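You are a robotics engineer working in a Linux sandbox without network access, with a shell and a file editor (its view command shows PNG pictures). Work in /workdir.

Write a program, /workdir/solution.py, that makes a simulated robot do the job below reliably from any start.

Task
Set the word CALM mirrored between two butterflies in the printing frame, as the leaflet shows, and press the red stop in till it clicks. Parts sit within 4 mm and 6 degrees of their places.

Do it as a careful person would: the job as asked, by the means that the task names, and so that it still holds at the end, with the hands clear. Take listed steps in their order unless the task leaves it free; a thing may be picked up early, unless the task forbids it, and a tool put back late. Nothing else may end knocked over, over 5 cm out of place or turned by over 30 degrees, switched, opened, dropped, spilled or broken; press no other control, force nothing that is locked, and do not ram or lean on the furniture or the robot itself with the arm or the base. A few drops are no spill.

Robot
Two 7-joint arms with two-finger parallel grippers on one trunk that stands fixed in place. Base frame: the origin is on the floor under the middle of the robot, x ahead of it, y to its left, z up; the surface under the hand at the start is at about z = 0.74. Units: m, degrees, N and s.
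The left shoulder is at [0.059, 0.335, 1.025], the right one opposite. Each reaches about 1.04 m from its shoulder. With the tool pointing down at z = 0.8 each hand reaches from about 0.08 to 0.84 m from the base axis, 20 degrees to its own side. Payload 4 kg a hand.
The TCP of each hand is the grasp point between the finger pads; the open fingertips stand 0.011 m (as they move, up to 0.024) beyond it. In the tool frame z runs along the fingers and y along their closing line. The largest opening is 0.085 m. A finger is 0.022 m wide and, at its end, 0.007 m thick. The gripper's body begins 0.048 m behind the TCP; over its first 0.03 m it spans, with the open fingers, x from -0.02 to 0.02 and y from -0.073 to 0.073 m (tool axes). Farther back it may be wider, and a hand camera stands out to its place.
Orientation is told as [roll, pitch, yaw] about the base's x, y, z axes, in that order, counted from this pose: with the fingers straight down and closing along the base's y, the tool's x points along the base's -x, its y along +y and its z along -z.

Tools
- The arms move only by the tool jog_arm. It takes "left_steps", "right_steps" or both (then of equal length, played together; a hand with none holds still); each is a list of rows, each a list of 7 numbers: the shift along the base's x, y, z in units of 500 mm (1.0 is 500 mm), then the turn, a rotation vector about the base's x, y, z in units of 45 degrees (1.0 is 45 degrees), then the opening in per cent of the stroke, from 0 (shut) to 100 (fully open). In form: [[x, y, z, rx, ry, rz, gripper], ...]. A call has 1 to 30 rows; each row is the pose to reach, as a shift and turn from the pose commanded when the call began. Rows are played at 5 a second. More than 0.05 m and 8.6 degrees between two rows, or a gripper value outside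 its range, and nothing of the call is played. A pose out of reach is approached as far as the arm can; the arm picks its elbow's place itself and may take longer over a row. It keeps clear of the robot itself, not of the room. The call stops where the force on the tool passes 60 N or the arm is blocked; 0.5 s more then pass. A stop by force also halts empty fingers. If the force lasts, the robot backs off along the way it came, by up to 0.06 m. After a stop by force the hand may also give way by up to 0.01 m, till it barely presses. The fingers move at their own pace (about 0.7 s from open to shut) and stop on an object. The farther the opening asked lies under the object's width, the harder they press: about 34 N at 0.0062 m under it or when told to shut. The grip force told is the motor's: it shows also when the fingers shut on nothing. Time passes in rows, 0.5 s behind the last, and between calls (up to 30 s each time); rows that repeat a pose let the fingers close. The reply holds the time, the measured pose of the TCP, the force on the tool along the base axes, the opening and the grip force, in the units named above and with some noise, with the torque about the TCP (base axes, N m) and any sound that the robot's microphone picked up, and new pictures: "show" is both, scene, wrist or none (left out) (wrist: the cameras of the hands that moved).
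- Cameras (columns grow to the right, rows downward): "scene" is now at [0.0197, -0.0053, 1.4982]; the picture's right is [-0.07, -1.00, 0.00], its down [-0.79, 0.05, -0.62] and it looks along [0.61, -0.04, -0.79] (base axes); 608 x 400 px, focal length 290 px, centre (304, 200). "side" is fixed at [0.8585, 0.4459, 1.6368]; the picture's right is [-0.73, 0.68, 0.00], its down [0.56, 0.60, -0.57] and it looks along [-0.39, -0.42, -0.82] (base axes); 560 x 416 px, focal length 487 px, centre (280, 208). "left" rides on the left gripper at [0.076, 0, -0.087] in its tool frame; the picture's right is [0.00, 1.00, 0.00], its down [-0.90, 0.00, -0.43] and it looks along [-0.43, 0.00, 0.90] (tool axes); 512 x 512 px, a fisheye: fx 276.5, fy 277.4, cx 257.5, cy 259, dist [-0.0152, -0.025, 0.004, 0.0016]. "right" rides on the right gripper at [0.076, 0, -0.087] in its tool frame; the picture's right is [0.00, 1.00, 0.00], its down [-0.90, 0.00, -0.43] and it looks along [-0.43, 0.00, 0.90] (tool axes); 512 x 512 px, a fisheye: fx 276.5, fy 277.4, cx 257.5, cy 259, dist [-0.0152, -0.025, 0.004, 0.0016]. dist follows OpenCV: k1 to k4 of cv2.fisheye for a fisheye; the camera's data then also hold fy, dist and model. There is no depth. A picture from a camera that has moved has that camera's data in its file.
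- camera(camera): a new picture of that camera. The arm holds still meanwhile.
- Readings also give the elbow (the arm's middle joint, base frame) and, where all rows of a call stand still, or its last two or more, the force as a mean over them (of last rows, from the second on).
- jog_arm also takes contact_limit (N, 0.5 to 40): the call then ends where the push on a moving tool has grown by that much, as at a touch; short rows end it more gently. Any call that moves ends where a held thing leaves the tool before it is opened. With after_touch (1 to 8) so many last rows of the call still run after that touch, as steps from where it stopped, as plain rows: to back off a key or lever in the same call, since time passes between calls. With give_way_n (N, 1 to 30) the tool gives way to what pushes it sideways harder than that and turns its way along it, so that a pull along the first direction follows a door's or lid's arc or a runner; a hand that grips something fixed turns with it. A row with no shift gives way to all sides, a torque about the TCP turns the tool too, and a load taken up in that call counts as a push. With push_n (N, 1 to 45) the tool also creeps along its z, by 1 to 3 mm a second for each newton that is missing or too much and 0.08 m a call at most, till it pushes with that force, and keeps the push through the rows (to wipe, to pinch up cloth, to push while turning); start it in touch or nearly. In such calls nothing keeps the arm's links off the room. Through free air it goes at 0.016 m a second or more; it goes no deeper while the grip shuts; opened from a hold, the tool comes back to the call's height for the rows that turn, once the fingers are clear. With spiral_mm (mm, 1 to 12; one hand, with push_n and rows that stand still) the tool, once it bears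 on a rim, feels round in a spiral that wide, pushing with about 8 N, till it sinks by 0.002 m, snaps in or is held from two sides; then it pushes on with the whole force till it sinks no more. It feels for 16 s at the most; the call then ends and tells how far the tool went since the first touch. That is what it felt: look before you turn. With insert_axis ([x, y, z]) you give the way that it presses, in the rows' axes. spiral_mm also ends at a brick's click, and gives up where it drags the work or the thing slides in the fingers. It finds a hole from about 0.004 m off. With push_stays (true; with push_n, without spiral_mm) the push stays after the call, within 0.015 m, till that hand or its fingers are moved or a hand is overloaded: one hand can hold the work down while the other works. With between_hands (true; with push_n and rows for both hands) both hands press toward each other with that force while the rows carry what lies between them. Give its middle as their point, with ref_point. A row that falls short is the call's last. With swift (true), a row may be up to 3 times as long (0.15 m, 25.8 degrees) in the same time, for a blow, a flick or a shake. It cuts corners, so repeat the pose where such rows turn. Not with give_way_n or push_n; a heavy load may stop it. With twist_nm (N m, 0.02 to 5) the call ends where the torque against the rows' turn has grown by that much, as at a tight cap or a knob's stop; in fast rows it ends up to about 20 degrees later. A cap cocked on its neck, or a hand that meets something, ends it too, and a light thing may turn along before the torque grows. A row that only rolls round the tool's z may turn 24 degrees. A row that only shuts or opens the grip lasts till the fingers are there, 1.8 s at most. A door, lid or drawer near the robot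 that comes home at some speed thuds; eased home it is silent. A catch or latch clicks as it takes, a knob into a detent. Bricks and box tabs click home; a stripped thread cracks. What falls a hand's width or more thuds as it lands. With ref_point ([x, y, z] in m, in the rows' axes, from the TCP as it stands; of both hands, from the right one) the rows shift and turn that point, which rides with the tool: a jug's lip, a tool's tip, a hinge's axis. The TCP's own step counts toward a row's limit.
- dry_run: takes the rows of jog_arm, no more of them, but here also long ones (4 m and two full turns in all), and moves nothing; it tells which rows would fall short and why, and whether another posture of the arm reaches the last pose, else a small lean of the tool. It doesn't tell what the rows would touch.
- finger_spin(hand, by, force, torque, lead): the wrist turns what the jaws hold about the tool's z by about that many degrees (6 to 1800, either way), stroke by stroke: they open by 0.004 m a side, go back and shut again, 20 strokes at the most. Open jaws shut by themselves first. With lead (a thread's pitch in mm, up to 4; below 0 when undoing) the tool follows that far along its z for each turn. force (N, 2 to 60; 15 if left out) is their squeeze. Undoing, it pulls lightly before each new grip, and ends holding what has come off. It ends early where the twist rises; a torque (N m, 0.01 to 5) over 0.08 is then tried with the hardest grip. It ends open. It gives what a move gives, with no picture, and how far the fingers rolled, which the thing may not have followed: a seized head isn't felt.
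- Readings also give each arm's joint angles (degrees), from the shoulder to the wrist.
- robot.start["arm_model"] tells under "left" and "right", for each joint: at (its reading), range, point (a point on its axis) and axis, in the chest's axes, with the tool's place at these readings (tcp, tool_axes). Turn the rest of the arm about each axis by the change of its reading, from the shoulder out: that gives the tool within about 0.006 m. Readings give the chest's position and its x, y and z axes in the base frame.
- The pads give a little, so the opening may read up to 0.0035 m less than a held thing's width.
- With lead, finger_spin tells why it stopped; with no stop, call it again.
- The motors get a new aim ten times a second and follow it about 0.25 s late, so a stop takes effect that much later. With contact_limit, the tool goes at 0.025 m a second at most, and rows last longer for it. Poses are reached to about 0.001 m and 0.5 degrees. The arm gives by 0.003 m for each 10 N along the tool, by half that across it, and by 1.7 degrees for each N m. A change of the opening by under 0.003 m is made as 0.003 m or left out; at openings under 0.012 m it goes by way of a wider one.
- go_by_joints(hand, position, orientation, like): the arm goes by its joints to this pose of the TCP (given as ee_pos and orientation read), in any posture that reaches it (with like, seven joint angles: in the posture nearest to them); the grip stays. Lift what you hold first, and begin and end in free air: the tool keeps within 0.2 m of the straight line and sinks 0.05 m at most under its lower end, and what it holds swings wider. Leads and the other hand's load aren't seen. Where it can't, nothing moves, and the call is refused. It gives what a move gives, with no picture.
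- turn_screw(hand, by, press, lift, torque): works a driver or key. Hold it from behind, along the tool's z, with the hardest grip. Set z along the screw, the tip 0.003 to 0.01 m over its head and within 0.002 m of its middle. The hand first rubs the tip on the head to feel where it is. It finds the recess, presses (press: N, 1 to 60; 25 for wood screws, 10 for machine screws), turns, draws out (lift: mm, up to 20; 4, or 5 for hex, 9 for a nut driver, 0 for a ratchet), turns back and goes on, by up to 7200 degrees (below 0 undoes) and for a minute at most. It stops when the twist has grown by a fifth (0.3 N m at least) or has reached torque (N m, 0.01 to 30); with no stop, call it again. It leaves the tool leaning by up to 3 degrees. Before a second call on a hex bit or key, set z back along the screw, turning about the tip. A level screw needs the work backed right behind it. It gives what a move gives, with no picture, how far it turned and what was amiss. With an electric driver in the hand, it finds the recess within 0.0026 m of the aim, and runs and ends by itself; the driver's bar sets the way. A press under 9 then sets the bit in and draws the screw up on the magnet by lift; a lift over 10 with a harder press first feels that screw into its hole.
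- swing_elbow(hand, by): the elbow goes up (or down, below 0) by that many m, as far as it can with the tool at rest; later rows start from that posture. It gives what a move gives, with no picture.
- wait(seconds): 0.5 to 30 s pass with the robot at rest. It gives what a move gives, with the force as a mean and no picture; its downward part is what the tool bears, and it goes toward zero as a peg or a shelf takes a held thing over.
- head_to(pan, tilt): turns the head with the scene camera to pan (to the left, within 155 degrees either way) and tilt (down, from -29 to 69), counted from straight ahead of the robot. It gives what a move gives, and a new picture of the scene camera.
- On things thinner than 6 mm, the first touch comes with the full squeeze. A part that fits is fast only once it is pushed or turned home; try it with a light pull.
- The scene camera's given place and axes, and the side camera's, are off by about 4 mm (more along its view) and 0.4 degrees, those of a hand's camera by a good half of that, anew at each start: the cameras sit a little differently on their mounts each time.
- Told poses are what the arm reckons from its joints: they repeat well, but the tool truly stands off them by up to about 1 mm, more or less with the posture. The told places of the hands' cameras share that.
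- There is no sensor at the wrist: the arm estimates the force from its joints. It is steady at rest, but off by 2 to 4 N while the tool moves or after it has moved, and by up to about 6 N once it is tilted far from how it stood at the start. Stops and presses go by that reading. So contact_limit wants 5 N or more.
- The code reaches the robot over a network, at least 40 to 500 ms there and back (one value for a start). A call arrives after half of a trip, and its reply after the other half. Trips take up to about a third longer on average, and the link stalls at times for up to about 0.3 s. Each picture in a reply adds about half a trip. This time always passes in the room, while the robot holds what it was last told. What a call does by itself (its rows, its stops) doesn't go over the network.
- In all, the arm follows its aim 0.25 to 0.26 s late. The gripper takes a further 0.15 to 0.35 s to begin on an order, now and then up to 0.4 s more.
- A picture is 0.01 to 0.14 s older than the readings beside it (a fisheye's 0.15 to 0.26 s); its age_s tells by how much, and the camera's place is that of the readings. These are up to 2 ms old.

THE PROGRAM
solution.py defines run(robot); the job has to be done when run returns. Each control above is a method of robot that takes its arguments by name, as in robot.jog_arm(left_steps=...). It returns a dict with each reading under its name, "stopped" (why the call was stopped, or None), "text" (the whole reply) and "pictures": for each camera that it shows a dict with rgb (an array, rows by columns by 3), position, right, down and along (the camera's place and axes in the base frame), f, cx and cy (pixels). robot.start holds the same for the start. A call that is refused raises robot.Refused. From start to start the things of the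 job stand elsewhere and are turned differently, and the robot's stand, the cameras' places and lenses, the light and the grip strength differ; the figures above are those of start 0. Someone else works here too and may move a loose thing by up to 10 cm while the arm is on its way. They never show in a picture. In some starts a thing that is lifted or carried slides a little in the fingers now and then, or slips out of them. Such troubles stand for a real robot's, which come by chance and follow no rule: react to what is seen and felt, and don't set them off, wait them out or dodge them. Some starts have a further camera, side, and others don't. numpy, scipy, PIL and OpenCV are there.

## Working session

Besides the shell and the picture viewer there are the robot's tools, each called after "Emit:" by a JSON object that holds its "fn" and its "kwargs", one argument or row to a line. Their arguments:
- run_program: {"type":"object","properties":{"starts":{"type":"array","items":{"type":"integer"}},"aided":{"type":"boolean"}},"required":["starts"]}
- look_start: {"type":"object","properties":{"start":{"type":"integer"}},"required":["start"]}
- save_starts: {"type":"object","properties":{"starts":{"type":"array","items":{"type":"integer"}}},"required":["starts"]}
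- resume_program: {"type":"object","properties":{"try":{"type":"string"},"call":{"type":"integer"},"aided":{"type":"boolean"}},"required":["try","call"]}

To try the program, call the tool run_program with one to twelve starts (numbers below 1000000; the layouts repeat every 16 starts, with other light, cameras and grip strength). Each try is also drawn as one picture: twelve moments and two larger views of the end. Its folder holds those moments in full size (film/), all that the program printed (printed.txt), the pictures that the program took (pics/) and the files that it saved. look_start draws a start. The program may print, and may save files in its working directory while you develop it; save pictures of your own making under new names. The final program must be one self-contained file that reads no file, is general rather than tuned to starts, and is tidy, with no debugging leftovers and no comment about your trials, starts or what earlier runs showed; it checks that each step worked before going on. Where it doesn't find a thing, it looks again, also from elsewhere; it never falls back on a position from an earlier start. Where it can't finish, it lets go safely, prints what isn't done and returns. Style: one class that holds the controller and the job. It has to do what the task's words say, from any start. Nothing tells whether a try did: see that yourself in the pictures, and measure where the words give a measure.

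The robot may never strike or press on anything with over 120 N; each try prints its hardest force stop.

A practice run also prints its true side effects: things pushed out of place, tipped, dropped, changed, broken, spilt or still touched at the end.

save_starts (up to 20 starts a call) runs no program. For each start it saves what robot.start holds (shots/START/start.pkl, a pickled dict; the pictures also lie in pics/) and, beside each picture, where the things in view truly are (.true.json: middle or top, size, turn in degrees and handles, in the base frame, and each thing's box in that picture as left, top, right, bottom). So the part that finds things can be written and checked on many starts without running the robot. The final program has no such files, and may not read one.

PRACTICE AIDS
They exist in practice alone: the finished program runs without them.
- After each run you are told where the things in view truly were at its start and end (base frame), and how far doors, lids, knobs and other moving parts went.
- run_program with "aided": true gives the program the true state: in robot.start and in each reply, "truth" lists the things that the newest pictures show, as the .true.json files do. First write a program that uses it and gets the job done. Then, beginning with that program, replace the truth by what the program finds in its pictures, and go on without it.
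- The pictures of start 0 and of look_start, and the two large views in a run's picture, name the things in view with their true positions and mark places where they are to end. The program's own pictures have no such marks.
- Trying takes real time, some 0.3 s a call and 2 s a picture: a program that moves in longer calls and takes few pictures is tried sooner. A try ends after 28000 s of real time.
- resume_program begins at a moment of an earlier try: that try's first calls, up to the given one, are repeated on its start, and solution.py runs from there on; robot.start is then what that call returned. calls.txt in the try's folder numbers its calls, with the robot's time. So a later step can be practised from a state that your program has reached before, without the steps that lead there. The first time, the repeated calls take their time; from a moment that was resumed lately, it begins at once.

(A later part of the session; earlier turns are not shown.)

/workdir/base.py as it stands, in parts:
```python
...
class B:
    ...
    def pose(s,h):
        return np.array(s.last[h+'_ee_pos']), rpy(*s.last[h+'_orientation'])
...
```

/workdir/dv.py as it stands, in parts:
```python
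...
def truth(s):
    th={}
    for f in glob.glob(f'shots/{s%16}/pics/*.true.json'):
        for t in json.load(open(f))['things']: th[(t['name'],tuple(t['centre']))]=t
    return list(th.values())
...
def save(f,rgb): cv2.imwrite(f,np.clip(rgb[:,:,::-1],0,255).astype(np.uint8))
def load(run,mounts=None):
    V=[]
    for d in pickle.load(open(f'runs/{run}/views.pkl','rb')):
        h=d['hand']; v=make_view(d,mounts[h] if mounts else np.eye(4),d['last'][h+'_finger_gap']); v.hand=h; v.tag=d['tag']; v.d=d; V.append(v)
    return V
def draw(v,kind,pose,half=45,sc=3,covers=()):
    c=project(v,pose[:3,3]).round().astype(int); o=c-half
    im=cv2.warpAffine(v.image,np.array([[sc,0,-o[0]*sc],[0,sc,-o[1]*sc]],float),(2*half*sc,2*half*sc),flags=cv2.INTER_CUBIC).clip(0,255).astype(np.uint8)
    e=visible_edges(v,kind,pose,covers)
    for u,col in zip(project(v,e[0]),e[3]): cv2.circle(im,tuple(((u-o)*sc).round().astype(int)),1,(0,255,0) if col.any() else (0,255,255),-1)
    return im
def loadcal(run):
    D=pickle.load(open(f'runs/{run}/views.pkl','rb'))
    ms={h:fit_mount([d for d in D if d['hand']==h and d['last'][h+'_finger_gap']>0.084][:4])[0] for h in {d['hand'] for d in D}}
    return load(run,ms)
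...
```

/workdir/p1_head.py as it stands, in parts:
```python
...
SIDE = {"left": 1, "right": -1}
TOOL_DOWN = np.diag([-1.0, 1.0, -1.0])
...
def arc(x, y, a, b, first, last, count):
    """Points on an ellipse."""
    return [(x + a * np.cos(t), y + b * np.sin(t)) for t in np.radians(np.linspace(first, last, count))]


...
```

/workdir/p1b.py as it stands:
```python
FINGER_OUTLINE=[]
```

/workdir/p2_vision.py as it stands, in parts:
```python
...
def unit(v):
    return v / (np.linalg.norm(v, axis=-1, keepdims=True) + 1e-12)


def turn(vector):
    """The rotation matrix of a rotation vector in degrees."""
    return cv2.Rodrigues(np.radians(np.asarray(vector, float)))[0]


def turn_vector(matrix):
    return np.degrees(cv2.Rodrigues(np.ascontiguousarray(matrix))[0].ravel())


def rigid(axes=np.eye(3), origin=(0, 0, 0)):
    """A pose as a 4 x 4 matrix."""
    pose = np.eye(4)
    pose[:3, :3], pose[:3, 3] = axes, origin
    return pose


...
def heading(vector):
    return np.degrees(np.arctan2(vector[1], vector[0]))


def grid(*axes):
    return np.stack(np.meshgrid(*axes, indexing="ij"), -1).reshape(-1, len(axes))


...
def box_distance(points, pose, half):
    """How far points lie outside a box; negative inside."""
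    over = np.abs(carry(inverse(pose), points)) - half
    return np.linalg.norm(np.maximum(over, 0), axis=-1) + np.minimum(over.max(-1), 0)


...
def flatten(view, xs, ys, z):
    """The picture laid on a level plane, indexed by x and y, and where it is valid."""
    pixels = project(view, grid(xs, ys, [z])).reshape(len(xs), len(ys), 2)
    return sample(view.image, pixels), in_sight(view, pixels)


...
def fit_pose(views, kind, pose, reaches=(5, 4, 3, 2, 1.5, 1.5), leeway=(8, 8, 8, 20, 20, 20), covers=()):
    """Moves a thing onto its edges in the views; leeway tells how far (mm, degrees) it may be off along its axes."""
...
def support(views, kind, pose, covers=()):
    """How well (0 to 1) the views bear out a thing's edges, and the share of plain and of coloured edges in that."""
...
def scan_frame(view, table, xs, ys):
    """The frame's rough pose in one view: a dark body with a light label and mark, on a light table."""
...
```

```bash
cd /workdir && cat dv.py && cat t8.py && cat base.py && cat solution.py
```

```text
import pickle,json,glob,time
exec(open('p1_head.py').read()); 
if 'FINGER_OUTLINE' not in globals(): exec(open('p1b.py').read())
exec(compile(open('p2_vision.py').read(),'p2_vision.py','exec'))
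np.set_printoptions(precision=2,suppress=True,linewidth=200)
def truth(s):
    th={}
    for f in glob.glob(f'shots/{s%16}/pics/*.true.json'):
        for t in json.load(open(f))['things']: th[(t['name'],tuple(t['centre']))]=t
    return list(th.values())
def kind_of(n): return 'butterfly' if n[0]=='b' else 'stop' if n[0]=='e' else n[7].upper() if n.startswith('letter') else n
def save(f,rgb): cv2.imwrite(f,np.clip(rgb[:,:,::-1],0,255).astype(np.uint8))
def load(run,mounts=None):
    V=[]
    for d in pickle.load(open(f'runs/{run}/views.pkl','rb')):
        h=d['hand']; v=make_view(d,mounts[h] if mounts else np.eye(4),d['last'][h+'_finger_gap']); v.hand=h; v.tag=d['tag']; v.d=d; V.append(v)
    return V
def draw(v,kind,pose,half=45,sc=3,covers=()):
    c=project(v,pose[:3,3]).round().astype(int); o=c-half
    im=cv2.warpAffine(v.image,np.array([[sc,0,-o[0]*sc],[0,sc,-o[1]*sc]],float),(2*half*sc,2*half*sc),flags=cv2.INTER_CUBIC).clip(0,255).astype(np.uint8)
    e=visible_edges(v,kind,pose,covers)
    for u,col in zip(project(v,e[0]),e[3]): cv2.circle(im,tuple(((u-o)*sc).round().astype(int)),1,(0,255,0) if col.any() else (0,255,255),-1)
    return im
def loadcal(run):
    D=pickle.load(open(f'runs/{run}/views.pkl','rb'))
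    ms={h:fit_mount([d for d in D if d['hand']==h and d['last'][h+'_finger_gap']>0.084][:4])[0] for h in {d['hand'] for d in D}}
    return load(run,ms)
def desc(f): 
    R=f.pose[:3,:3]; return f"{f.kind} {f.score:.2f}{'*' if f.read else ''} {f.pose[:3,3]*1000} yaw {heading(R[:,0]):.1f} tilt {np.degrees(np.arccos(np.clip(R[2,2],-1,1))):.0f}"
from dv import *
import sys
mode=sys.argv[1]; ims=[]
for s in (0,14,2,11):
    V=loadcal(f'004_start{s}')
    for t in truth(s):
        if t['size'][0]>0.05: continue
        c=np.array(t['centre']); h='left' if c[1]>0 else 'right'
        if s==11 and 'letter l' in t['name'] and mode=='close': c=np.array([.7,-.452,.752])
        vs=[v for v in V if v.hand==h and v.tag==(t['name'] if mode=='close' else 'survey')]
        t0=time.time(); F=search_parts(vs,c+[0.005,-0.004,0],0.743,list(WIDTH)); f=F[0]
        R=f.pose[:3,:3]; cc=f.pose[:3,3]+(R[:,2]*RELIEF/2 if f.kind!='stop' else 0)
        print(s,kind_of(t['name']),'OK ' if f.kind==kind_of(t['name']) else 'BAD',f.kind,f"{f.score:.2f}",f.read,'err',(cc-c)*1000,'yaw',round((heading(R[:,0])-t['yaw']+180)%360-180,1),'tilt',round(np.degrees(np.arccos(R[2,2]))),t['tilt'],'| 2nd',F[1].kind,round(F[1].score,2),F[1].read,round(time.time()-t0,1))
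        ims.append(np.hstack([draw(v,f.kind,f.pose,45 if mode=='close' else 30,2 if mode=='close' else 3) for v in vs]))
while len(ims)%4: ims.append(ims[0]*0)
save('v/a.png',np.vstack([np.hstack(ims[i:i+4]) for i in range(0,len(ims),4)]))
import numpy as np, cv2, json, pickle
from scipy.spatial.transform import Rotation as Rot
R0=np.diag([-1.,1,-1])
def rpy(r,p,y): return Rot.from_euler('xyz',[r,p,y],degrees=True).as_matrix()@R0
SH={'left':np.array([0.06,0.33]),'right':np.array([0.06,-0.33])}
SG={'left':1,'right':-1}
class B:
    verbose=False
    def __init__(s,robot):
        s.r=robot; s.last=robot.start; s.grip={'left':100,'right':100}; s.yaw={'left':0.,'right':0.}; s.log=[]
        s.tilt={'left':np.zeros(2),'right':np.zeros(2)}
    def pose(s,h):
        return np.array(s.last[h+'_ee_pos']), rpy(*s.last[h+'_orientation'])
    def move(s,h,p,yaw=None,tilt=None,g=None,step=0.045,astep=8,hold=0,**kw):
        p0,Rc=s.pose(h)
        o=s.last[h+'_orientation']; y0=s.yaw[h]+(o[2]-s.yaw[h]+180)%360-180
        a0=np.array([o[0],o[1],y0]); a1=np.array([*(s.tilt[h] if tilt is None else tilt),s.yaw[h] if yaw is None else yaw])
        if g is not None: s.grip[h]=g
        d=np.array(p)-p0
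        n=max(1,int(np.ceil(max(np.linalg.norm(d)/step,np.linalg.norm(a1-a0)/astep))))
        if n+hold>30 or np.linalg.norm(a1-a0)>170:
            m=(a0+a1)/2
            s.move(h,p0+d/2,m[2],m[:2],step=step,astep=astep)
            return s.move(h,p,a1[2],a1[:2],step=step,astep=astep,hold=hold,**kw)
        rows=[[*(d*k/n/0.5),*(Rot.from_matrix(rpy(*(a0+(a1-a0)*k/n))@Rc.T).as_rotvec(degrees=True)/45),s.grip[h]] for k in list(range(1,n+1))+[n]*hold]
        rows=[[float(x) for x in r] for r in rows]
        s.last=s.r.jog_arm(**{h+'_steps':rows},**kw)
        s.yaw[h]=a1[2]; s.tilt[h]=a1[:2]
        L=s.last
        if s.verbose: print(h,np.round(p,3),a1.round(0),'err',np.round((np.array(L[h+'_ee_pos'])-p)*1000,1),np.round((np.array(L[h+'_orientation'])-a1+180)%360-180,1),L[h+'_joint angles'],L[h+'_elbow'],L[h+'_ft_force'],L['stopped'] or '')
        return s.last
    def shot(s,c,tag=''):
        r=s.r.camera(camera=c)
        d=dict(r['pictures'][c]); d.update(tag=tag,hand=c,last={k:v for k,v in s.last.items() if k not in('pictures','arm_model')})
        s.log.append(d)
        return r
    def dump(s): pickle.dump(s.log,open('views.pkl','wb'))
import numpy as np, cv2, json, pickle
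from scipy.spatial.transform import Rotation as Rot
R0=np.diag([-1.,1,-1])
def rpy(r,p,y): return Rot.from_euler('xyz',[r,p,y],degrees=True).as_matrix()@R0
SH={'left':np.array([0.06,0.33]),'right':np.array([0.06,-0.33])}
SG={'left':1,'right':-1}
class B:
    verbose=False
    def __init__(s,robot):
        s.r=robot; s.last=robot.start; s.grip={'left':100,'right':100}; s.yaw={'left':0.,'right':0.}; s.log=[]
        s.tilt={'left':np.zeros(2),'right':np.zeros(2)}
    def pose(s,h):
        return np.array(s.last[h+'_ee_pos']), rpy(*s.last[h+'_orientation'])
    def move(s,h,p,yaw=None,tilt=None,g=None,step=0.045,astep=8,hold=0,**kw):
        p0,Rc=s.pose(h)
        o=s.last[h+'_orientation']; y0=s.yaw[h]+(o[2]-s.yaw[h]+180)%360-180
        a0=np.array([o[0],o[1],y0]); a1=np.array([*(s.tilt[h] if tilt is None else tilt),s.yaw[h] if yaw is None else yaw])
        if g is not None: s.grip[h]=g
        d=np.array(p)-p0
        n=max(1,int(np.ceil(max(np.linalg.norm(d)/step,np.linalg.norm(a1-a0)/astep))))
        if n+hold>30 or np.linalg.norm(a1-a0)>170:
            m=(a0+a1)/2
            s.move(h,p0+d/2,m[2],m[:2],step=step,astep=astep)
            return s.move(h,p,a1[2],a1[:2],step=step,astep=astep,hold=hold,**kw)
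        rows=[[*(d*k/n/0.5),*(Rot.from_matrix(rpy(*(a0+(a1-a0)*k/n))@Rc.T).as_rotvec(degrees=True)/45),s.grip[h]] for k in list(range(1,n+1))+[n]*hold]
        rows=[[float(x) for x in r] for r in rows]
        s.last=s.r.jog_arm(**{h+'_steps':rows},**kw)
        s.yaw[h]=a1[2]; s.tilt[h]=a1[:2]
        L=s.last
        if s.verbose: print(h,np.round(p,3),a1.round(0),'err',np.round((np.array(L[h+'_ee_pos'])-p)*1000,1),np.round((np.array(L[h+'_orientation'])-a1+180)%360-180,1),L[h+'_joint angles'],L[h+'_elbow'],L[h+'_ft_force'],L['stopped'] or '')
        return s.last
    def shot(s,c,tag=''):
        r=s.r.camera(camera=c)
        d=dict(r['pictures'][c]); d.update(tag=tag,hand=c,last={k:v for k,v in s.last.items() if k not in('pictures','arm_model')})
        s.log.append(d)
        return r
    def dump(s): pickle.dump(s.log,open('views.pkl','wb'))
def run(robot):
    b=B(robot)
    T=robot.start['truth']
    fr=[t for t in T if t['name']=='printing frame'][0]; c=np.array(fr['centre'])
    for h in SG: b.move(h,[0.38,SG[h]*0.36,1.0],0)
    for h in SG:
        def az(p): return np.degrees(np.arctan2(p[1]-SH[h][1],p[0]-SH[h][0]))
        def clamp(p,r=0.71):
            d=np.array(p[:2])-SH[h]; n=np.linalg.norm(d); return np.r_[SH[h]+d*min(1,r/n),p[2]]
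        p=clamp([c[0]-0.02,c[1],0.86],0.67)
        for tw,pit in ((0,0),(0,20),(70,0),(140,0),(70,-20)):
            b.move(h,p,az(p)+SG[h]*tw,(0,pit),hold=2); b.shot(h,'frame')
        b.move(h,p+[-0.03,0,0.06],0,(0,0))
        for t in T:
            if t['size'][0]<0.05 and (t['centre'][1]>c[1])==(h=='left') and t['tilt']==0:
                q=np.array(t['centre'])
                for tw,off,z in ((0,0.,.81),(60,-0.076,.80),(100,-0.076,.80),(130,-0.076,.80),(160,-0.076,.80),(200,-0.076,.80),(120,0,.81)):
                    y=az(q)+SG[h]*tw
                    p=clamp(np.r_[q[:2]-off*np.array([np.cos(np.radians(y)),np.sin(np.radians(y))]),z])
                    b.move(h,p,y,(0,0),hold=2); b.shot(h,t['name'])
                b.move(h,[p[0],p[1],0.83],y)
        b.move(h,[p[0]-0.03,p[1],0.92],0)
        b.move(h,[0.38,SG[h]*0.36,1.0],0)
    b.dump()
```

```bash
cd /workdir && python3 t8.py survey 2>&1 | cut -c1-170; ls runs runs/004_start0 | head -40; sed -n 1,30p runs/004_start0/calls.txt
```

```text
0 butterfly OK  butterfly 0.79 True err [-0.35  1.24 -0.24] yaw -0.3 tilt 20 18 | 2nd A 0.6 False 1.0
0 M OK  M 0.80 True err [-1.41 -0.83 -2.22] yaw 0.9 tilt 7 0 | 2nd A 0.57 False 1.0
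0 L OK  L 0.84 True err [-0.36 -0.63 -1.67] yaw 1.0 tilt 2 0 | 2nd P 0.64 False 0.9
0 A OK  A 0.85 True err [-0.88 -0.15  0.09] yaw -0.1 tilt 22 22 | 2nd P 0.56 False 0.9
0 C OK  C 0.86 True err [-1.11 -0.47 -1.53] yaw 0.5 tilt 1 0 | 2nd L 0.61 False 0.9
0 butterfly OK  butterfly 0.85 True err [ 0.81 -1.87 -1.85] yaw -0.0 tilt 0 0 | 2nd M 0.55 False 0.9
0 stop OK  stop 0.76 True err [-0.24 -1.81 -2.94] yaw -141.4 tilt 95 90 | 2nd E 0.59 False 0.8
0 E OK  E 0.80 True err [-0.55  0.75  0.48] yaw -0.6 tilt 2 0 | 2nd L 0.65 False 0.9
0 P OK  P 0.82 True err [ 0.62 -0.38 -1.97] yaw -0.1 tilt 1 0 | 2nd C 0.57 False 0.9
14 butterfly OK  butterfly 0.84 True err [-0.7  -0.59 -1.44] yaw 0.8 tilt 3 0 | 2nd M 0.55 False 0.8
14 M OK  M 0.86 True err [-2.07 -0.08 -0.32] yaw 0.2 tilt 3 0 | 2nd C 0.64 False 1.0
14 L OK  L 0.80 True err [-1.18 -0.52  0.38] yaw -0.4 tilt 2 0 | 2nd stop 0.59 False 0.9
14 A OK  A 0.87 True err [-1.56  0.24 -1.05] yaw -0.1 tilt 1 0 | 2nd P 0.6 False 0.9
14 C OK  C 0.63 False err [-0.67 -0.91 -0.11] yaw 103.8 tilt 90 90 | 2nd P 0.63 False 0.9
14 butterfly OK  butterfly 0.82 True err [-0.55 -0.58  0.43] yaw 0.4 tilt 2 0 | 2nd M 0.56 False 0.9
14 stop OK  stop 0.71 True err [-0.82 -0.01 -0.41] yaw 146.8 tilt 92 85 | 2nd P 0.47 False 0.9
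14 P OK  P 0.84 True err [-0.66 -0.18  0.61] yaw 0.4 tilt 1 0 | 2nd C 0.61 False 0.9
14 E OK  E 0.81 True err [-1.23  0.33 -0.83] yaw -1.2 tilt 2 0 | 2nd L 0.68 False 0.9
2 butterfly OK  butterfly 0.82 True err [ 0.32 -1.31  0.81] yaw -0.2 tilt 4 0 | 2nd C 0.57 False 1.0
2 M OK  M 0.79 True err [ 0.14 -1.05 -0.09] yaw -1.0 tilt 1 0 | 2nd L 0.63 False 0.9
2 L OK  L 0.78 True err [-2.74 -2.49 -3.36] yaw -0.4 tilt 9 0 | 2nd stop 0.52 False 0.9
2 A OK  A 0.81 True err [-2.38 -2.08  0.89] yaw -1.1 tilt 8 0 | 2nd P 0.56 False 0.9
2 C OK  C 0.83 True err [-1.93 -0.96 -4.46] yaw 0.1 tilt 7 0 | 2nd L 0.56 False 1.0
2 butterfly OK  butterfly 0.78 True err [ 0.03 -1.39 -1.94] yaw 0.1 tilt 1 0 | 2nd A 0.58 False 1.0
2 stop OK  stop 0.81 True err [-0.34 -2.72 -3.1 ] yaw -53.8 tilt 93 90 | 2nd E 0.59 False 0.9
2 E OK  E 0.78 True err [-0.3  -1.51  1.52] yaw -0.3 tilt 3 0 | 2nd L 0.66 False 0.9
2 P OK  P 0.80 True err [ 0.62 -2.47 -3.05] yaw -0.3 tilt 2 0 | 2nd C 0.57 False 1.0
11 butterfly OK  butterfly 0.87 True err [-0.26 -0.07 -0.37] yaw 0.3 tilt 1 0 | 2nd M 0.61 False 1.0
11 M OK  M 0.79 True err [-0.27 -0.88  0.02] yaw 0.3 tilt 12 13 | 2nd P 0.58 False 1.0
11 L OK  L 0.82 True err [-0.45 -1.08 -1.12] yaw 0.9 tilt 16 17 | 2nd E 0.53 False 1.0
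11 A OK  A 0.86 True err [-1.38 -0.82 -0.96] yaw -0.6 tilt 7 0 | 2nd P 0.59 False 0.9
11 C OK  C 0.84 True err [-0.71  0.66 -0.09] yaw 0.9 tilt 7 0 | 2nd stop 0.63 True 0.9
11 butterfly OK  butterfly 0.83 True err [-0.73  0.03 -0.5 ] yaw -0.2 tilt 1 0 | 2nd M 0.56 False 0.9
11 stop BAD A 0.63 False err [-3.34 -2.94 -1.46] yaw 90.2 tilt 77 90 | 2nd L 0.59 False 0.8
11 E OK  E 0.83 True err [-0.13  0.39 -0.3 ] yaw -0.7 tilt 1 0 | 2nd L 0.66 False 0.9
11 P OK  P 0.80 True err [-0.72 -0.4  -1.29] yaw 0.5 tilt 3 0 | 2nd C 0.57 False 1.0
runs:
002_start14
003_start14
004_start0
004_start11
004_start14
004_start2
005_start14
006_start13

runs/004_start0:
calls.txt
film
film.png
pics
printed.txt
solution.py
views.pkl
1 2.0 s jog_arm
2 3.7 s jog_arm
3 7.3 s jog_arm
4 7.7 s camera
5 9.4 s jog_arm
6 9.8 s camera
7 12.9 s jog_arm
8 13.3 s camera
9 16.5 s jog_arm
10 16.8 s camera
11 20.2 s jog_arm
12 20.5 s camera
13 22.5 s jog_arm
14 25.1 s jog_arm
15 25.5 s camera
16 27.5 s jog_arm
17 27.8 s camera
18 30.0 s jog_arm
19 30.3 s camera
20 33.9 s jog_arm
21 34.3 s camera
22 38.1 s jog_arm
23 38.4 s camera
24 42.0 s jog_arm
25 42.3 s camera
26 45.1 s jog_arm
27 45.4 s camera
28 48.8 s jog_arm
29 49.1 s camera
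30 52.9 s jog_arm
```

View /workdir/start0/pics/000_scene.png

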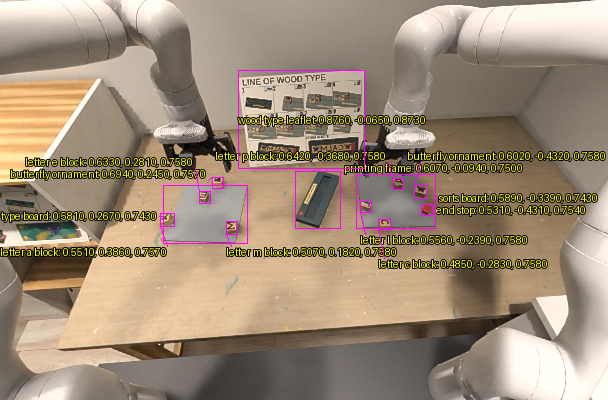

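```bash
cd /workdir && cat > t9.py <<'E'
from dv import *
xs=np.arange(0.36,0.92,0.002); ys=np.arange(-0.70,0.60,0.002)
def spots_map(v):
    im,ok=flatten(v,xs,ys,0.752)
    lg=np.clip((np.log(im+10)-2.3)*77,0,255)
    bg=cv2.medianBlur(lg.astype(np.uint8),31).astype(np.float32)
    d=(lg-bg)/77
    m=np.sqrt(d.mean(-1)**2+2*(d[...,0]-d[...,2])**2+2*(d[...,0]-d[...,1])**2)
    return im,ok,m
rows=[]
for s in (14,11):
    V=[v for v in loadcal(f'004_start{s}') if v.tag=='survey']
    print([(v.hand,v.tool[:3,3].round(2)) for v in V])
    for k in (0,1):
        I=0;M=0
        for v in V[k::2]:
            im,ok,m=spots_map(v)
            near=(np.sign(ys+0.1)==SIDE[v.hand])[None]&ok
            I=I+im*near[...,None]; M=M+m*near
        rows.append(np.hstack([I,np.repeat(M[...,None],3,2)*500])[::-1,::-1])
save('v/a.png',np.vstack(rows))
E
python3 t9.py
```

```text
[('left', array([0.62, 0.18, 0.93])), ('left', array([0.62, 0.3 , 0.93])), ('right', array([ 0.61, -0.3 ,  0.93])), ('right', array([ 0.62, -0.42,  0.93]))]
[('left', array([0.61, 0.23, 0.93])), ('left', array([0.61, 0.35, 0.93])), ('right', array([ 0.6 , -0.3 ,  0.93])), ('right', array([ 0.6 , -0.42,  0.93]))]
```

View /workdir/v/a.png

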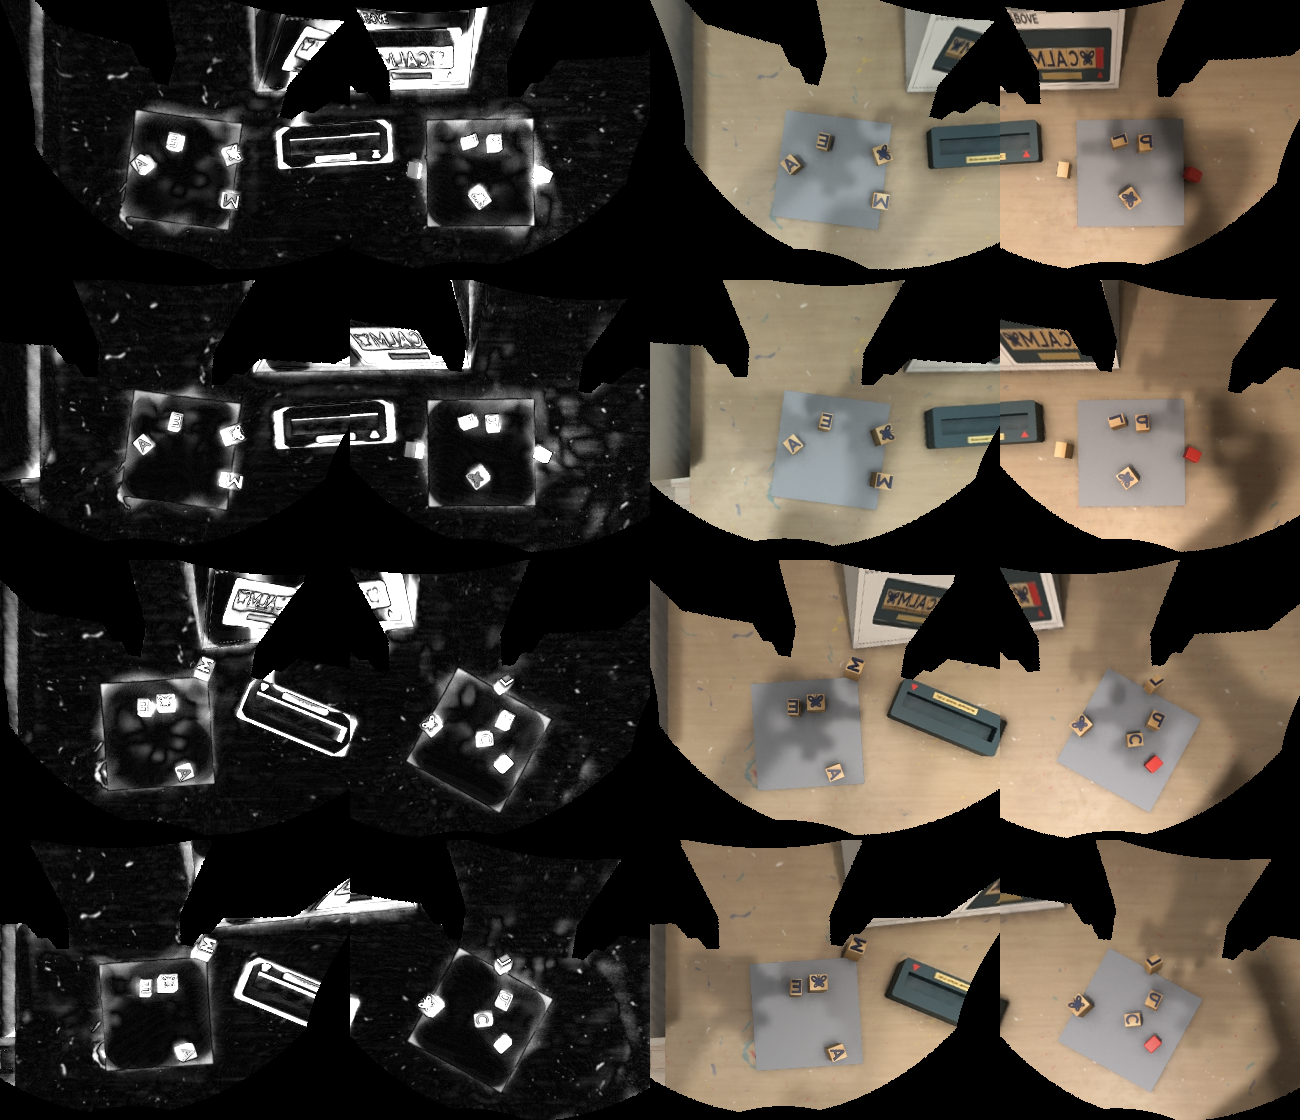

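```bash
cd /workdir && cat >> p2_vision.py <<'E'


def find_spots(views, table, xs, ys, masked):
    """Places where something small stands out from all that lies around it, the plainest first."""
    cell = xs[1] - xs[0]
    ring = np.round(np.array(arc(0, 0, 0.032, 0.032, 0, 337.5, 16)) / cell).astype(int)
    mix = np.array([[0.33, 0.33, 0.33], [1.4, 0, -1.4], [1.4, -1.4, 0]], np.float32).T
    total, weight = np.zeros((2, len(xs), len(ys)))
    for view in views:
        image, valid = flatten(view, xs, ys, table + 0.014)
        colour = cv2.GaussianBlur(np.log(image + 10), (0, 0), 0.7) @ mix
        contrast = np.sort([np.linalg.norm(colour - np.roll(colour, shift, (0, 1)), axis=-1) for shift in ring], 0)[2]
        points = grid(xs, ys, [table + 0.014])
        valid &= ~masked(view, points).reshape(valid.shape)
        share = ndimage.binary_erosion(valid, iterations=2) * unit(view.pose[:3, 3] - points)[:, 2].reshape(valid.shape) ** 4
        total += share * np.minimum(contrast, 0.35)
        weight += share
    merit = ndimage.gaussian_filter(total / (weight + 0.03), 0.0065 / cell)
    peaks = np.argwhere((merit == ndimage.maximum_filter(merit, int(0.032 / cell))) & (merit > 0.05))
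    return sorted(((merit[i, j], np.array([xs[i], ys[j], table])) for i, j in peaks), key=lambda peak: -peak[0])
E
cat > t9.py <<'E'
from dv import *
xs=np.arange(0.36,0.92,0.002); ys=np.arange(-0.70,0.52,0.002)
for s in (14,11,0,2):
    V=[v for v in loadcal(f'004_start{s}') if v.tag=='survey']
    T=truth(s); fr=[t for t in T if t['name']=='printing frame'][0]; lf=[t for t in T if 'leaflet' in t['name']][0]
    F=rigid(turn(fr['yaw']*Z),fr['centre'])
    def masked(view,p):
        return (box_distance(p,F,np.array([.109,.04,.01]))<0.004)|((p[:,0]>lf['centre'][0]-0.075)&(abs(p[:,1]-lf['centre'][1])<0.23))
    t0=time.time(); S=find_spots(V,0.74,xs,ys,masked); print(s,time.time()-t0)
    for m,p in S[:20]:
        d=[(np.linalg.norm(np.array(t['centre'][:2])-p[:2]),t['name']) for t in T if t['size'][0]<0.05]
        print('  %.2f'%m,p[:2].round(3)*1000,'%.0f %s'%(min(d)[0]*1000,min(d)[1]) if min(d)[0]<0.03 else '')
E
python3 t9.py
```

```text
14 0.45635056495666504
  0.34 [ 570. -482.] 4 end stop
  0.33 [ 628. -388.] 2 letter p block
  0.33 [ 634. -338.] 0 letter l block
  0.31 [632. 252.] 4 letter e block
  0.31 [ 532. -364.] 10 butterfly ornament
  0.30 [ 578. -240.] 12 letter c block
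  0.30 [612. 130.] 8 butterfly ornament
  0.28 [586. 304.] 9 letter a block
  0.28 [ 746. -198.] 
  0.28 [566. 502.] 
  0.28 [ 748. -278.] 
  0.24 [520. 152.] 12 letter m block
  0.22 [ 750. -332.] 
  0.20 [754. -80.] 
  0.20 [ 470. -644.] 
  0.17 [ 686. -426.] 
  0.17 [ 894. -370.] 
  0.15 [ 628. -192.] 
  0.15 [750.  86.] 
  0.15 [732.  40.] Traceback (most recent call last):
  File "/workdir/t9.py", line 5, in <module>
    T=truth(s); fr=[t for t in T if t['name']=='printing frame'][0]; lf=[t for t in T if 'leaflet' in t['name']][0]
                                                                        ~~~~~~~~~~~~~~~~~~~~~~~~~~~~~~~~~~~~~~~~^^^
IndexError: list index out of range
```

```bash
cd /workdir && cat > t10.py <<'E'
from dv import *
def rpy(r,p,y): return turn(y*Z)@turn(p*Y)@turn(r*X)@TOOL_DOWN
V=load('006_start13')
for v in V[::2]:
    L=v.d['last']; h=v.hand
    R=rpy(*L[h+'_orientation'])
    print(h,np.array(L[h+'_ee_pos']),np.round(L[h+'_orientation']),(v.tool[:3,3]-L[h+'_ee_pos'])*1000,turn_vector(v.tool[:3,:3]@R.T),np.round(L[h+'_joint angles']))
st=pickle.load(open('shots/0/start.pkl','rb'))
print(st.keys()); print(st['arm_model']['left']); print(st['arm_model']['right'])
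E
python3 t10.py | cut -c1-1500; cat runs/003_start14/printed.txt | tail -20 | cut -c1-600
```

```text
left [ 0.59 -0.04  0.86] [  0.  -0. -35.] [0.14 0.16 0.33] [ 0.04 -0.02 -0.03] [ 20.  62. -44.  52.  39.  78. 161.]
left [ 0.59 -0.04  0.86] [ 0.  0. 35.] [ 0.13  0.82 -0.25] [-0.05  0.07  0.01] [ 21.  61. -40.  51.  35.  78.  93.]
left [ 0.59 -0.04  0.86] [ -0. -20.  35.] [ 0.4   0.68 -0.02] [-0.01  0.07  0.04] [ 31.  56. -30.  62.  48.  71.  78.]
left [0.73 0.23 0.8 ] [ 0. -0. 46.] [0.26 0.75 0.15] [-0.03 -0.05  0.02] [ -3.  68. -37.  44.  36.  76. 111.]
left [0.64 0.25 0.8 ] [  0.   0. 116.] [ 0.01  1.16 -0.17] [-0.04  0.02  0.03] [ -4.  54. -25.  72.  24.  58.  40.]
left [0.6  0.17 0.8 ] [   0.    0. -174.] [-0.02  0.73  0.17] [-0.05 -0.03  0.01] [ 12.  49.  -8.  79.   7.  52. -28.]
left [0.62 0.26 0.81] [ 0.  0. -7.] [0.36 0.18 0.04] [-0.02  0.05  0.05] [-17.  59. -51.  76.  47.  66. 149.]
left [0.62 0.34 0.8 ] [ 0. -0. 93.] [-0.07  0.73 -0.18] [-0.01  0.01  0.04] [-16.  52. -30.  79.  28.  56.  67.]
left [0.56 0.3  0.8 ] [  0.   0. 153.] [-0.09  0.47 -0.17] [ 0.   -0.    0.05] [ -5.  43. -14.  94.  13.  44.  12.]
left [0.62 0.26 0.81] [  0.  -0. 113.] [-0.12  0.83 -0.08] [0.   0.03 0.09] [ -6.  51. -24.  77.  23.  57.  44.]
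left [0.65 0.42 0.8 ] [ 0. -0. 62.] [ 0.07  0.78 -0.02] [-0.04 -0.   -0.02] [-26.  58. -37.  70.  35.  63. 104.]
left [0.56 0.41 0.8 ] [ -0.   0. 132.] [-0.41  0.83 -0.19] [0.03 0.05 0.  ] [-22.  45. -21.  92.  20.  47.  40.]
left [0.54 0.32 0.8 ] [   0.    0. -158.] [-0.27  0.31 -0.03] [0.05 0.02 0.06] [  0.  41.  -1.  98.   1.  41. -24.]
left [0.69 0.29 0.81] [ 0.  0. -3.] [0.5  0.66 0.24] [0.02 0.05 0.09] [-15.  65. -48.  59.  45.  73. 156.]
left [0.68 0.37 0.8 ] [-0.  0. 97.] [0.03 0.5  0.32] [-0.07  0.07 -0.02] [-17.  59. -30.  63.  29.  64.  70.]
left [0.62 0.32 0.8 ] [  0.   0. 157.] [-0.41  0.6  -0.19] [-0.02  0.05  0.03] [ -9.  50. -17.  80.  16.  53.  11.]
left [0.69 0.3  0.81] [ -0.   0. 117.] [-0.21  0.18  0.01] [0.01 0.   0.03] [ -8.  59. -26.  60.  24.  66.  46.]
right [ 0.59 -0.04  0.86] [ 0. 20. 29.] [ 0.56  0.55 -0.47] [-0. -0. -0.] [ 23.  73. -40.  22.  35. 109. 172.]
right [ 0.59 -0.04  0.86] [   0.    0. -111.] [ 0.44  0.39 -0.58] [-0.02  0.04 -0.  ] [ 22.  50. -14.  65.  12.  66.  33.]
right [ 0.55 -0.34  0.81] [-0. -0. -1.] [ 0.86  0.91 -0.43] [-0.    0.05  0.02] [-23.  47. -37.  95.  35.  50. 151.]
right [ 0.54 -0.41  0.8 ] [   0.   -0. -101.] [ 0.78  0.3  -0.48] [0.04 0.01 0.05] [-18.  41. -12.  98.  12.  42.  78.]
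right [ 0.48 -0.36  0.8 ] [  -0.    0. -161.] [ 0.07  0.36 -0.68] [-0.04  0.02  0.08] [ -2.  35.   4. 110.  -4.  34.  28.]
right [ 0.55 -0.34  0.81] [  -0.   -0. -121.] [ 0.31  0.21 -0.25] [0.02 0.   0.02] [-5. 41. -6. 95.  6. 45. 56.]
right [ 0.68 -0.42  0.8 ] [  0.  -0. -62.] [ 0.49  0.4  -0.39] [-0.02  0.07  0.06] [-18.  58. -21.  63.  20.  63. 114.]
right [ 0.59 -0.41  0.8 ] [   0.    0. -132.] [ 0.59  0.61 -0.39] [0.05 0.03 0.07] [-12.  46.  -5.  86.   4.  48.  53.]
right [ 0.57 -0.33  0.8 ] [ -0.   0. 158.] [ 0.18  0.56 -0.51] [-0.01 -0.    0.04] [  9.  44.  14.  92. -14.  46. -11.]
right [ 0.55 -0.22  0.81] [ 0. -0. 13.] [ 0.73  0.74 -0.31] [-0.   -0.02 -0.07] [-11.  48. -40.  93.  37.  52. 150.]
right [ 0.55 -0.29  0.8 ] [  0.   0. -87.] [ 0.42  0.55 -0.7 ] [0.05 0.04 0.07] [ -5.  42. -14.  96.  14.  43.  77.]
right [ 0.48 -0.26  0.8 ] [   0.   -0. -147.] [ 0.47  0.35 -0.51] [-0.    0.05  0.06] [ 11.  36.   2. 109.  -2.  36.  26.]
right [ 0.55 -0.22  0.81] [   0.    0. -107.] [ 0.51  0.17 -0.49] [-0.    0.02  0.01] [ 8. 42. -8. 94.  7. 45. 54.]
right [ 0.73 -0.4   0.8 ] [ -0.   0. -60.] [ 0.61  0.6  -0.55] [0.   0.03 0.09] [-13.  66. -22.  44.  21.  73. 117.]
right [ 0.64 -0.39  0.8 ] [   0.    0. -130.] [ 0.26  0.59 -0.29] [0.   0.02 0.03] [-10.  52.  -7.  73.   7.  56.  51.]
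right [ 0.62 -0.31  0.8 ] [  0.   0. 160.] [ 0.32  0.6  -0.21] [0.03 0.01 0.04] [  9.  49.  12.  80. -11.  52. -14.]
dict_keys(['stopped', 'text', 'time', 'left_ee_pos', 'left_orientation', 'left_ft_force', 'left_ft_torque', 'left_finger_gap', 'left_grip_force', 'left_joint angles', 'left_elbow', 'right_ee_pos', 'right_orientation', 'right_ft_force', 'right_ft_torque', 'right_finger_gap', 'right_grip_force', 'right_joint angles', 'right_elbow', 'chest position', 'chest axes', 'head pan, tilt', 'pictures', 'arm_model'])
{'at': [-8.48, 29.74, -42.46, 81.3, 20.17, 76.66, 145.16], 'range': [[-175.0, 175.0], [-126.0, 126.0], [-175.0, 175.0], [2.0, 145.0], [-175.0, 175.0], [-117.0, 117.0], [-175.0, 175.0]], 'point': [[0.06, 0.33, -0.1284], [0.0592, 0.3353, 0.0], [0.1615, 0.357, 0.1827], [0.2617, 0.3672, 0.3675], [0.4252, 0.2462, 0.3216], [0.5098, 0.1872, 0.2972], [0.5098, 0.1872, 0.1297]], 'axis': [[0.0, 0.0, -1.0], [-0.1475, 0.9891, 0.0], [0.4906, 0.0732, 0.8683], [0.4709, 0.8162, -0.3349], [0.799, -0.5555, -0.2304], [0.571, 0.821, 0.0007], [0.0006, 0.0004, -1.0]], 'slides': [False, False, False, False, False, False, False], 'tcp': [0.5099, 0.1872, -0.0123], 'tool_axes': [[-1.0, -0.0004, -0.0006], [-0.0004, 1.0, 0.0004], [0.0006, 0.0004, -1.0]]}
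{'at': [-24.17, 31.62, -57.56, 90.44, 27.66, 73.2, 142.3], 'range': [[-175.0, 175.0], [-126.0, 126.0], [-175.0, 175.0], [2.0, 145.0], [-175.0, 175.0], [-117.0, 117.0], [-175.0, 175.0]], 'point': [[0.06, -0.33, -0.1284], [0.0578, -0.3349, 0.0], [0.1558, -0.3859, 0.1791], [0.2537, -0.4261, 0.3611], [0.409, -0.2992, 0.3039], [0.4893, -0.2372, 0.2734], [0.4895, -0.2372, 0.106]], 'axis': [[0.0, 0.0, 1.0], [0.4095, 0.9123, 0.0], [-0.4784, 0.2147, -0.8515], [-0.436, 0.7836, 0.4425], [-0.7586, -0.5846, 0.2878], [-0.611, 0.7916, -0.0023], [-0.0024, 0.0011, 1.0]], 'slides': [False, False, False, False, False, False, False], 'tcp': [0.4899, -0.2374, -0.0361], 'tool_axes': [[-1.0, 0.0007, -0.0024], [0.0007, 1.0, -0.0011], [0.0024, -0.0011, -1.0]]}
taken
taken
taken
taken
taken
taken
taken
taken
taken
taken
taken
taken
taken
taken
taken
taken
taken
taken
taken
taken
```

```bash
cd /workdir && cat > t11.py <<'E'
from dv import *
ims=[]
for s in (0,14,2,11):
    V=loadcal(f'004_start{s}'); fr=[t for t in truth(s) if t['name']=='printing frame'][0]
    for h in SIDE:
        vs=[v for v in V if v.hand==h and v.tag=='frame']
        c=np.array(fr['centre'])
        t0=time.time(); p,sc=scan_frame(vs[0],0.74,c[0]+np.arange(-0.13,0.13,0.003),c[1]+np.arange(-0.13,0.13,0.003)); t1=time.time()-t0
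        print(s,h,'scan %.2f %.1fs'%(sc,t1),(p[:3,3]-c)*1000,round(heading(p[:,0])-fr['yaw'],1))
        for name,use,lee in (('all',vs,(8,8,8,1,1,5)),('one',vs[:1],(8,8,1,.1,.1,5)),('two',vs[2:3],(8,8,1,.1,.1,5))):
            q=fit_pose(use,'frame',p,(10,7,5,3,2,1.5,1.5),lee); S=support(use,'frame',q)
            print('   ',name,(q[:3,3]-c)*1000,round(heading(q[:,0])-fr['yaw'],2),q[:2,2]*57.3,'%.2f'%S.all)
        ims.append(draw(vs[0],'frame',q,170,1))
save('v/a.png',np.vstack([np.hstack(ims[:4]),np.hstack(ims[4:])]))
E
python3 t11.py
```

```text
0 left scan 0.91 0.1s [ 2.  2. 10.] 1.0
    all [0.07 0.84 9.44] -0.07 [0.42 0.64] 0.88
    one [0.25 0.7  9.88] -0.05 [-0.01 -0.01] 0.94
    two [-0.46  0.22  9.64] -0.21 [0.01 0.  ] 0.91
0 right scan 0.74 0.1s [-1. -1. 10.] -3.0
    all [1.   0.19 8.81] -0.13 [-0.09  0.07] 0.89
    one [ 0.53 -0.24  9.66] -0.23 [0.02 0.01] 0.92
    two [0.75 0.3  9.54] -0.1 [ 0.01 -0.02] 0.94
14 left scan 0.89 0.1s [-1.  2. 10.] -2.0
    all [-0.12  0.15  8.86] -0.34 [0.44 0.02] 0.80
    one [-0.55  1.07  9.46] -0.38 [0.09 0.  ] 0.90
    two [-0.45 -0.24  9.28] -0.33 [0.06 0.03] 0.93
14 right scan 0.90 0.1s [-1. -4. 10.] -2.0
    all [-0.58  0.5   9.53] -0.41 [0.51 0.14] 0.93
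    one [-0.38  0.14  9.22] -0.33 [0.04 0.02] 0.95
    two [-0.75  0.53  9.7 ] -0.35 [0.07 0.04] 0.93
2 left scan 0.86 0.1s [-4. -4. 10.] 2.0
    all [-0.56 -0.91 10.48] -0.05 [0.06 0.68] 0.84
    one [-1.34 -0.77 10.83] 0.03 [0.01 0.01] 0.86
    two [-0.83 -1.22 10.51] -0.09 [-0.01  0.03] 0.87
2 right scan 0.79 0.1s [-1. -4. 10.] 2.0
    all [-0.62 -1.49  8.94] 0.08 [-0.17  0.21] 0.90
    one [-0.47 -1.73  9.5 ] 0.08 [-0.01  0.05] 0.92
    two [-0.63 -1.37  9.66] -0.03 [-0.   -0.01] 0.91
11 left scan 0.76 0.1s [-1.  2. 10.] 0.0
    all [0.05 0.2  9.61] -0.49 [ 0.37 -0.16] 0.88
    one [-0.19  0.3  10.09] -0.44 [ 0.01 -0.01] 0.93
    two [-0.13 -0.09  9.9 ] -0.48 [0.01 0.  ] 0.94
11 right scan 0.88 0.1s [ 2. -4. 10.] 0.0
    all [ 0.3  -0.28  9.3 ] -0.5 [ 0.54 -0.15] 0.90
    one [-0.04 -0.81  9.41] -0.45 [0.01 0.01] 0.91
    two [-0.29 -0.29  9.52] -0.42 [ 0.01 -0.01] 0.92
```

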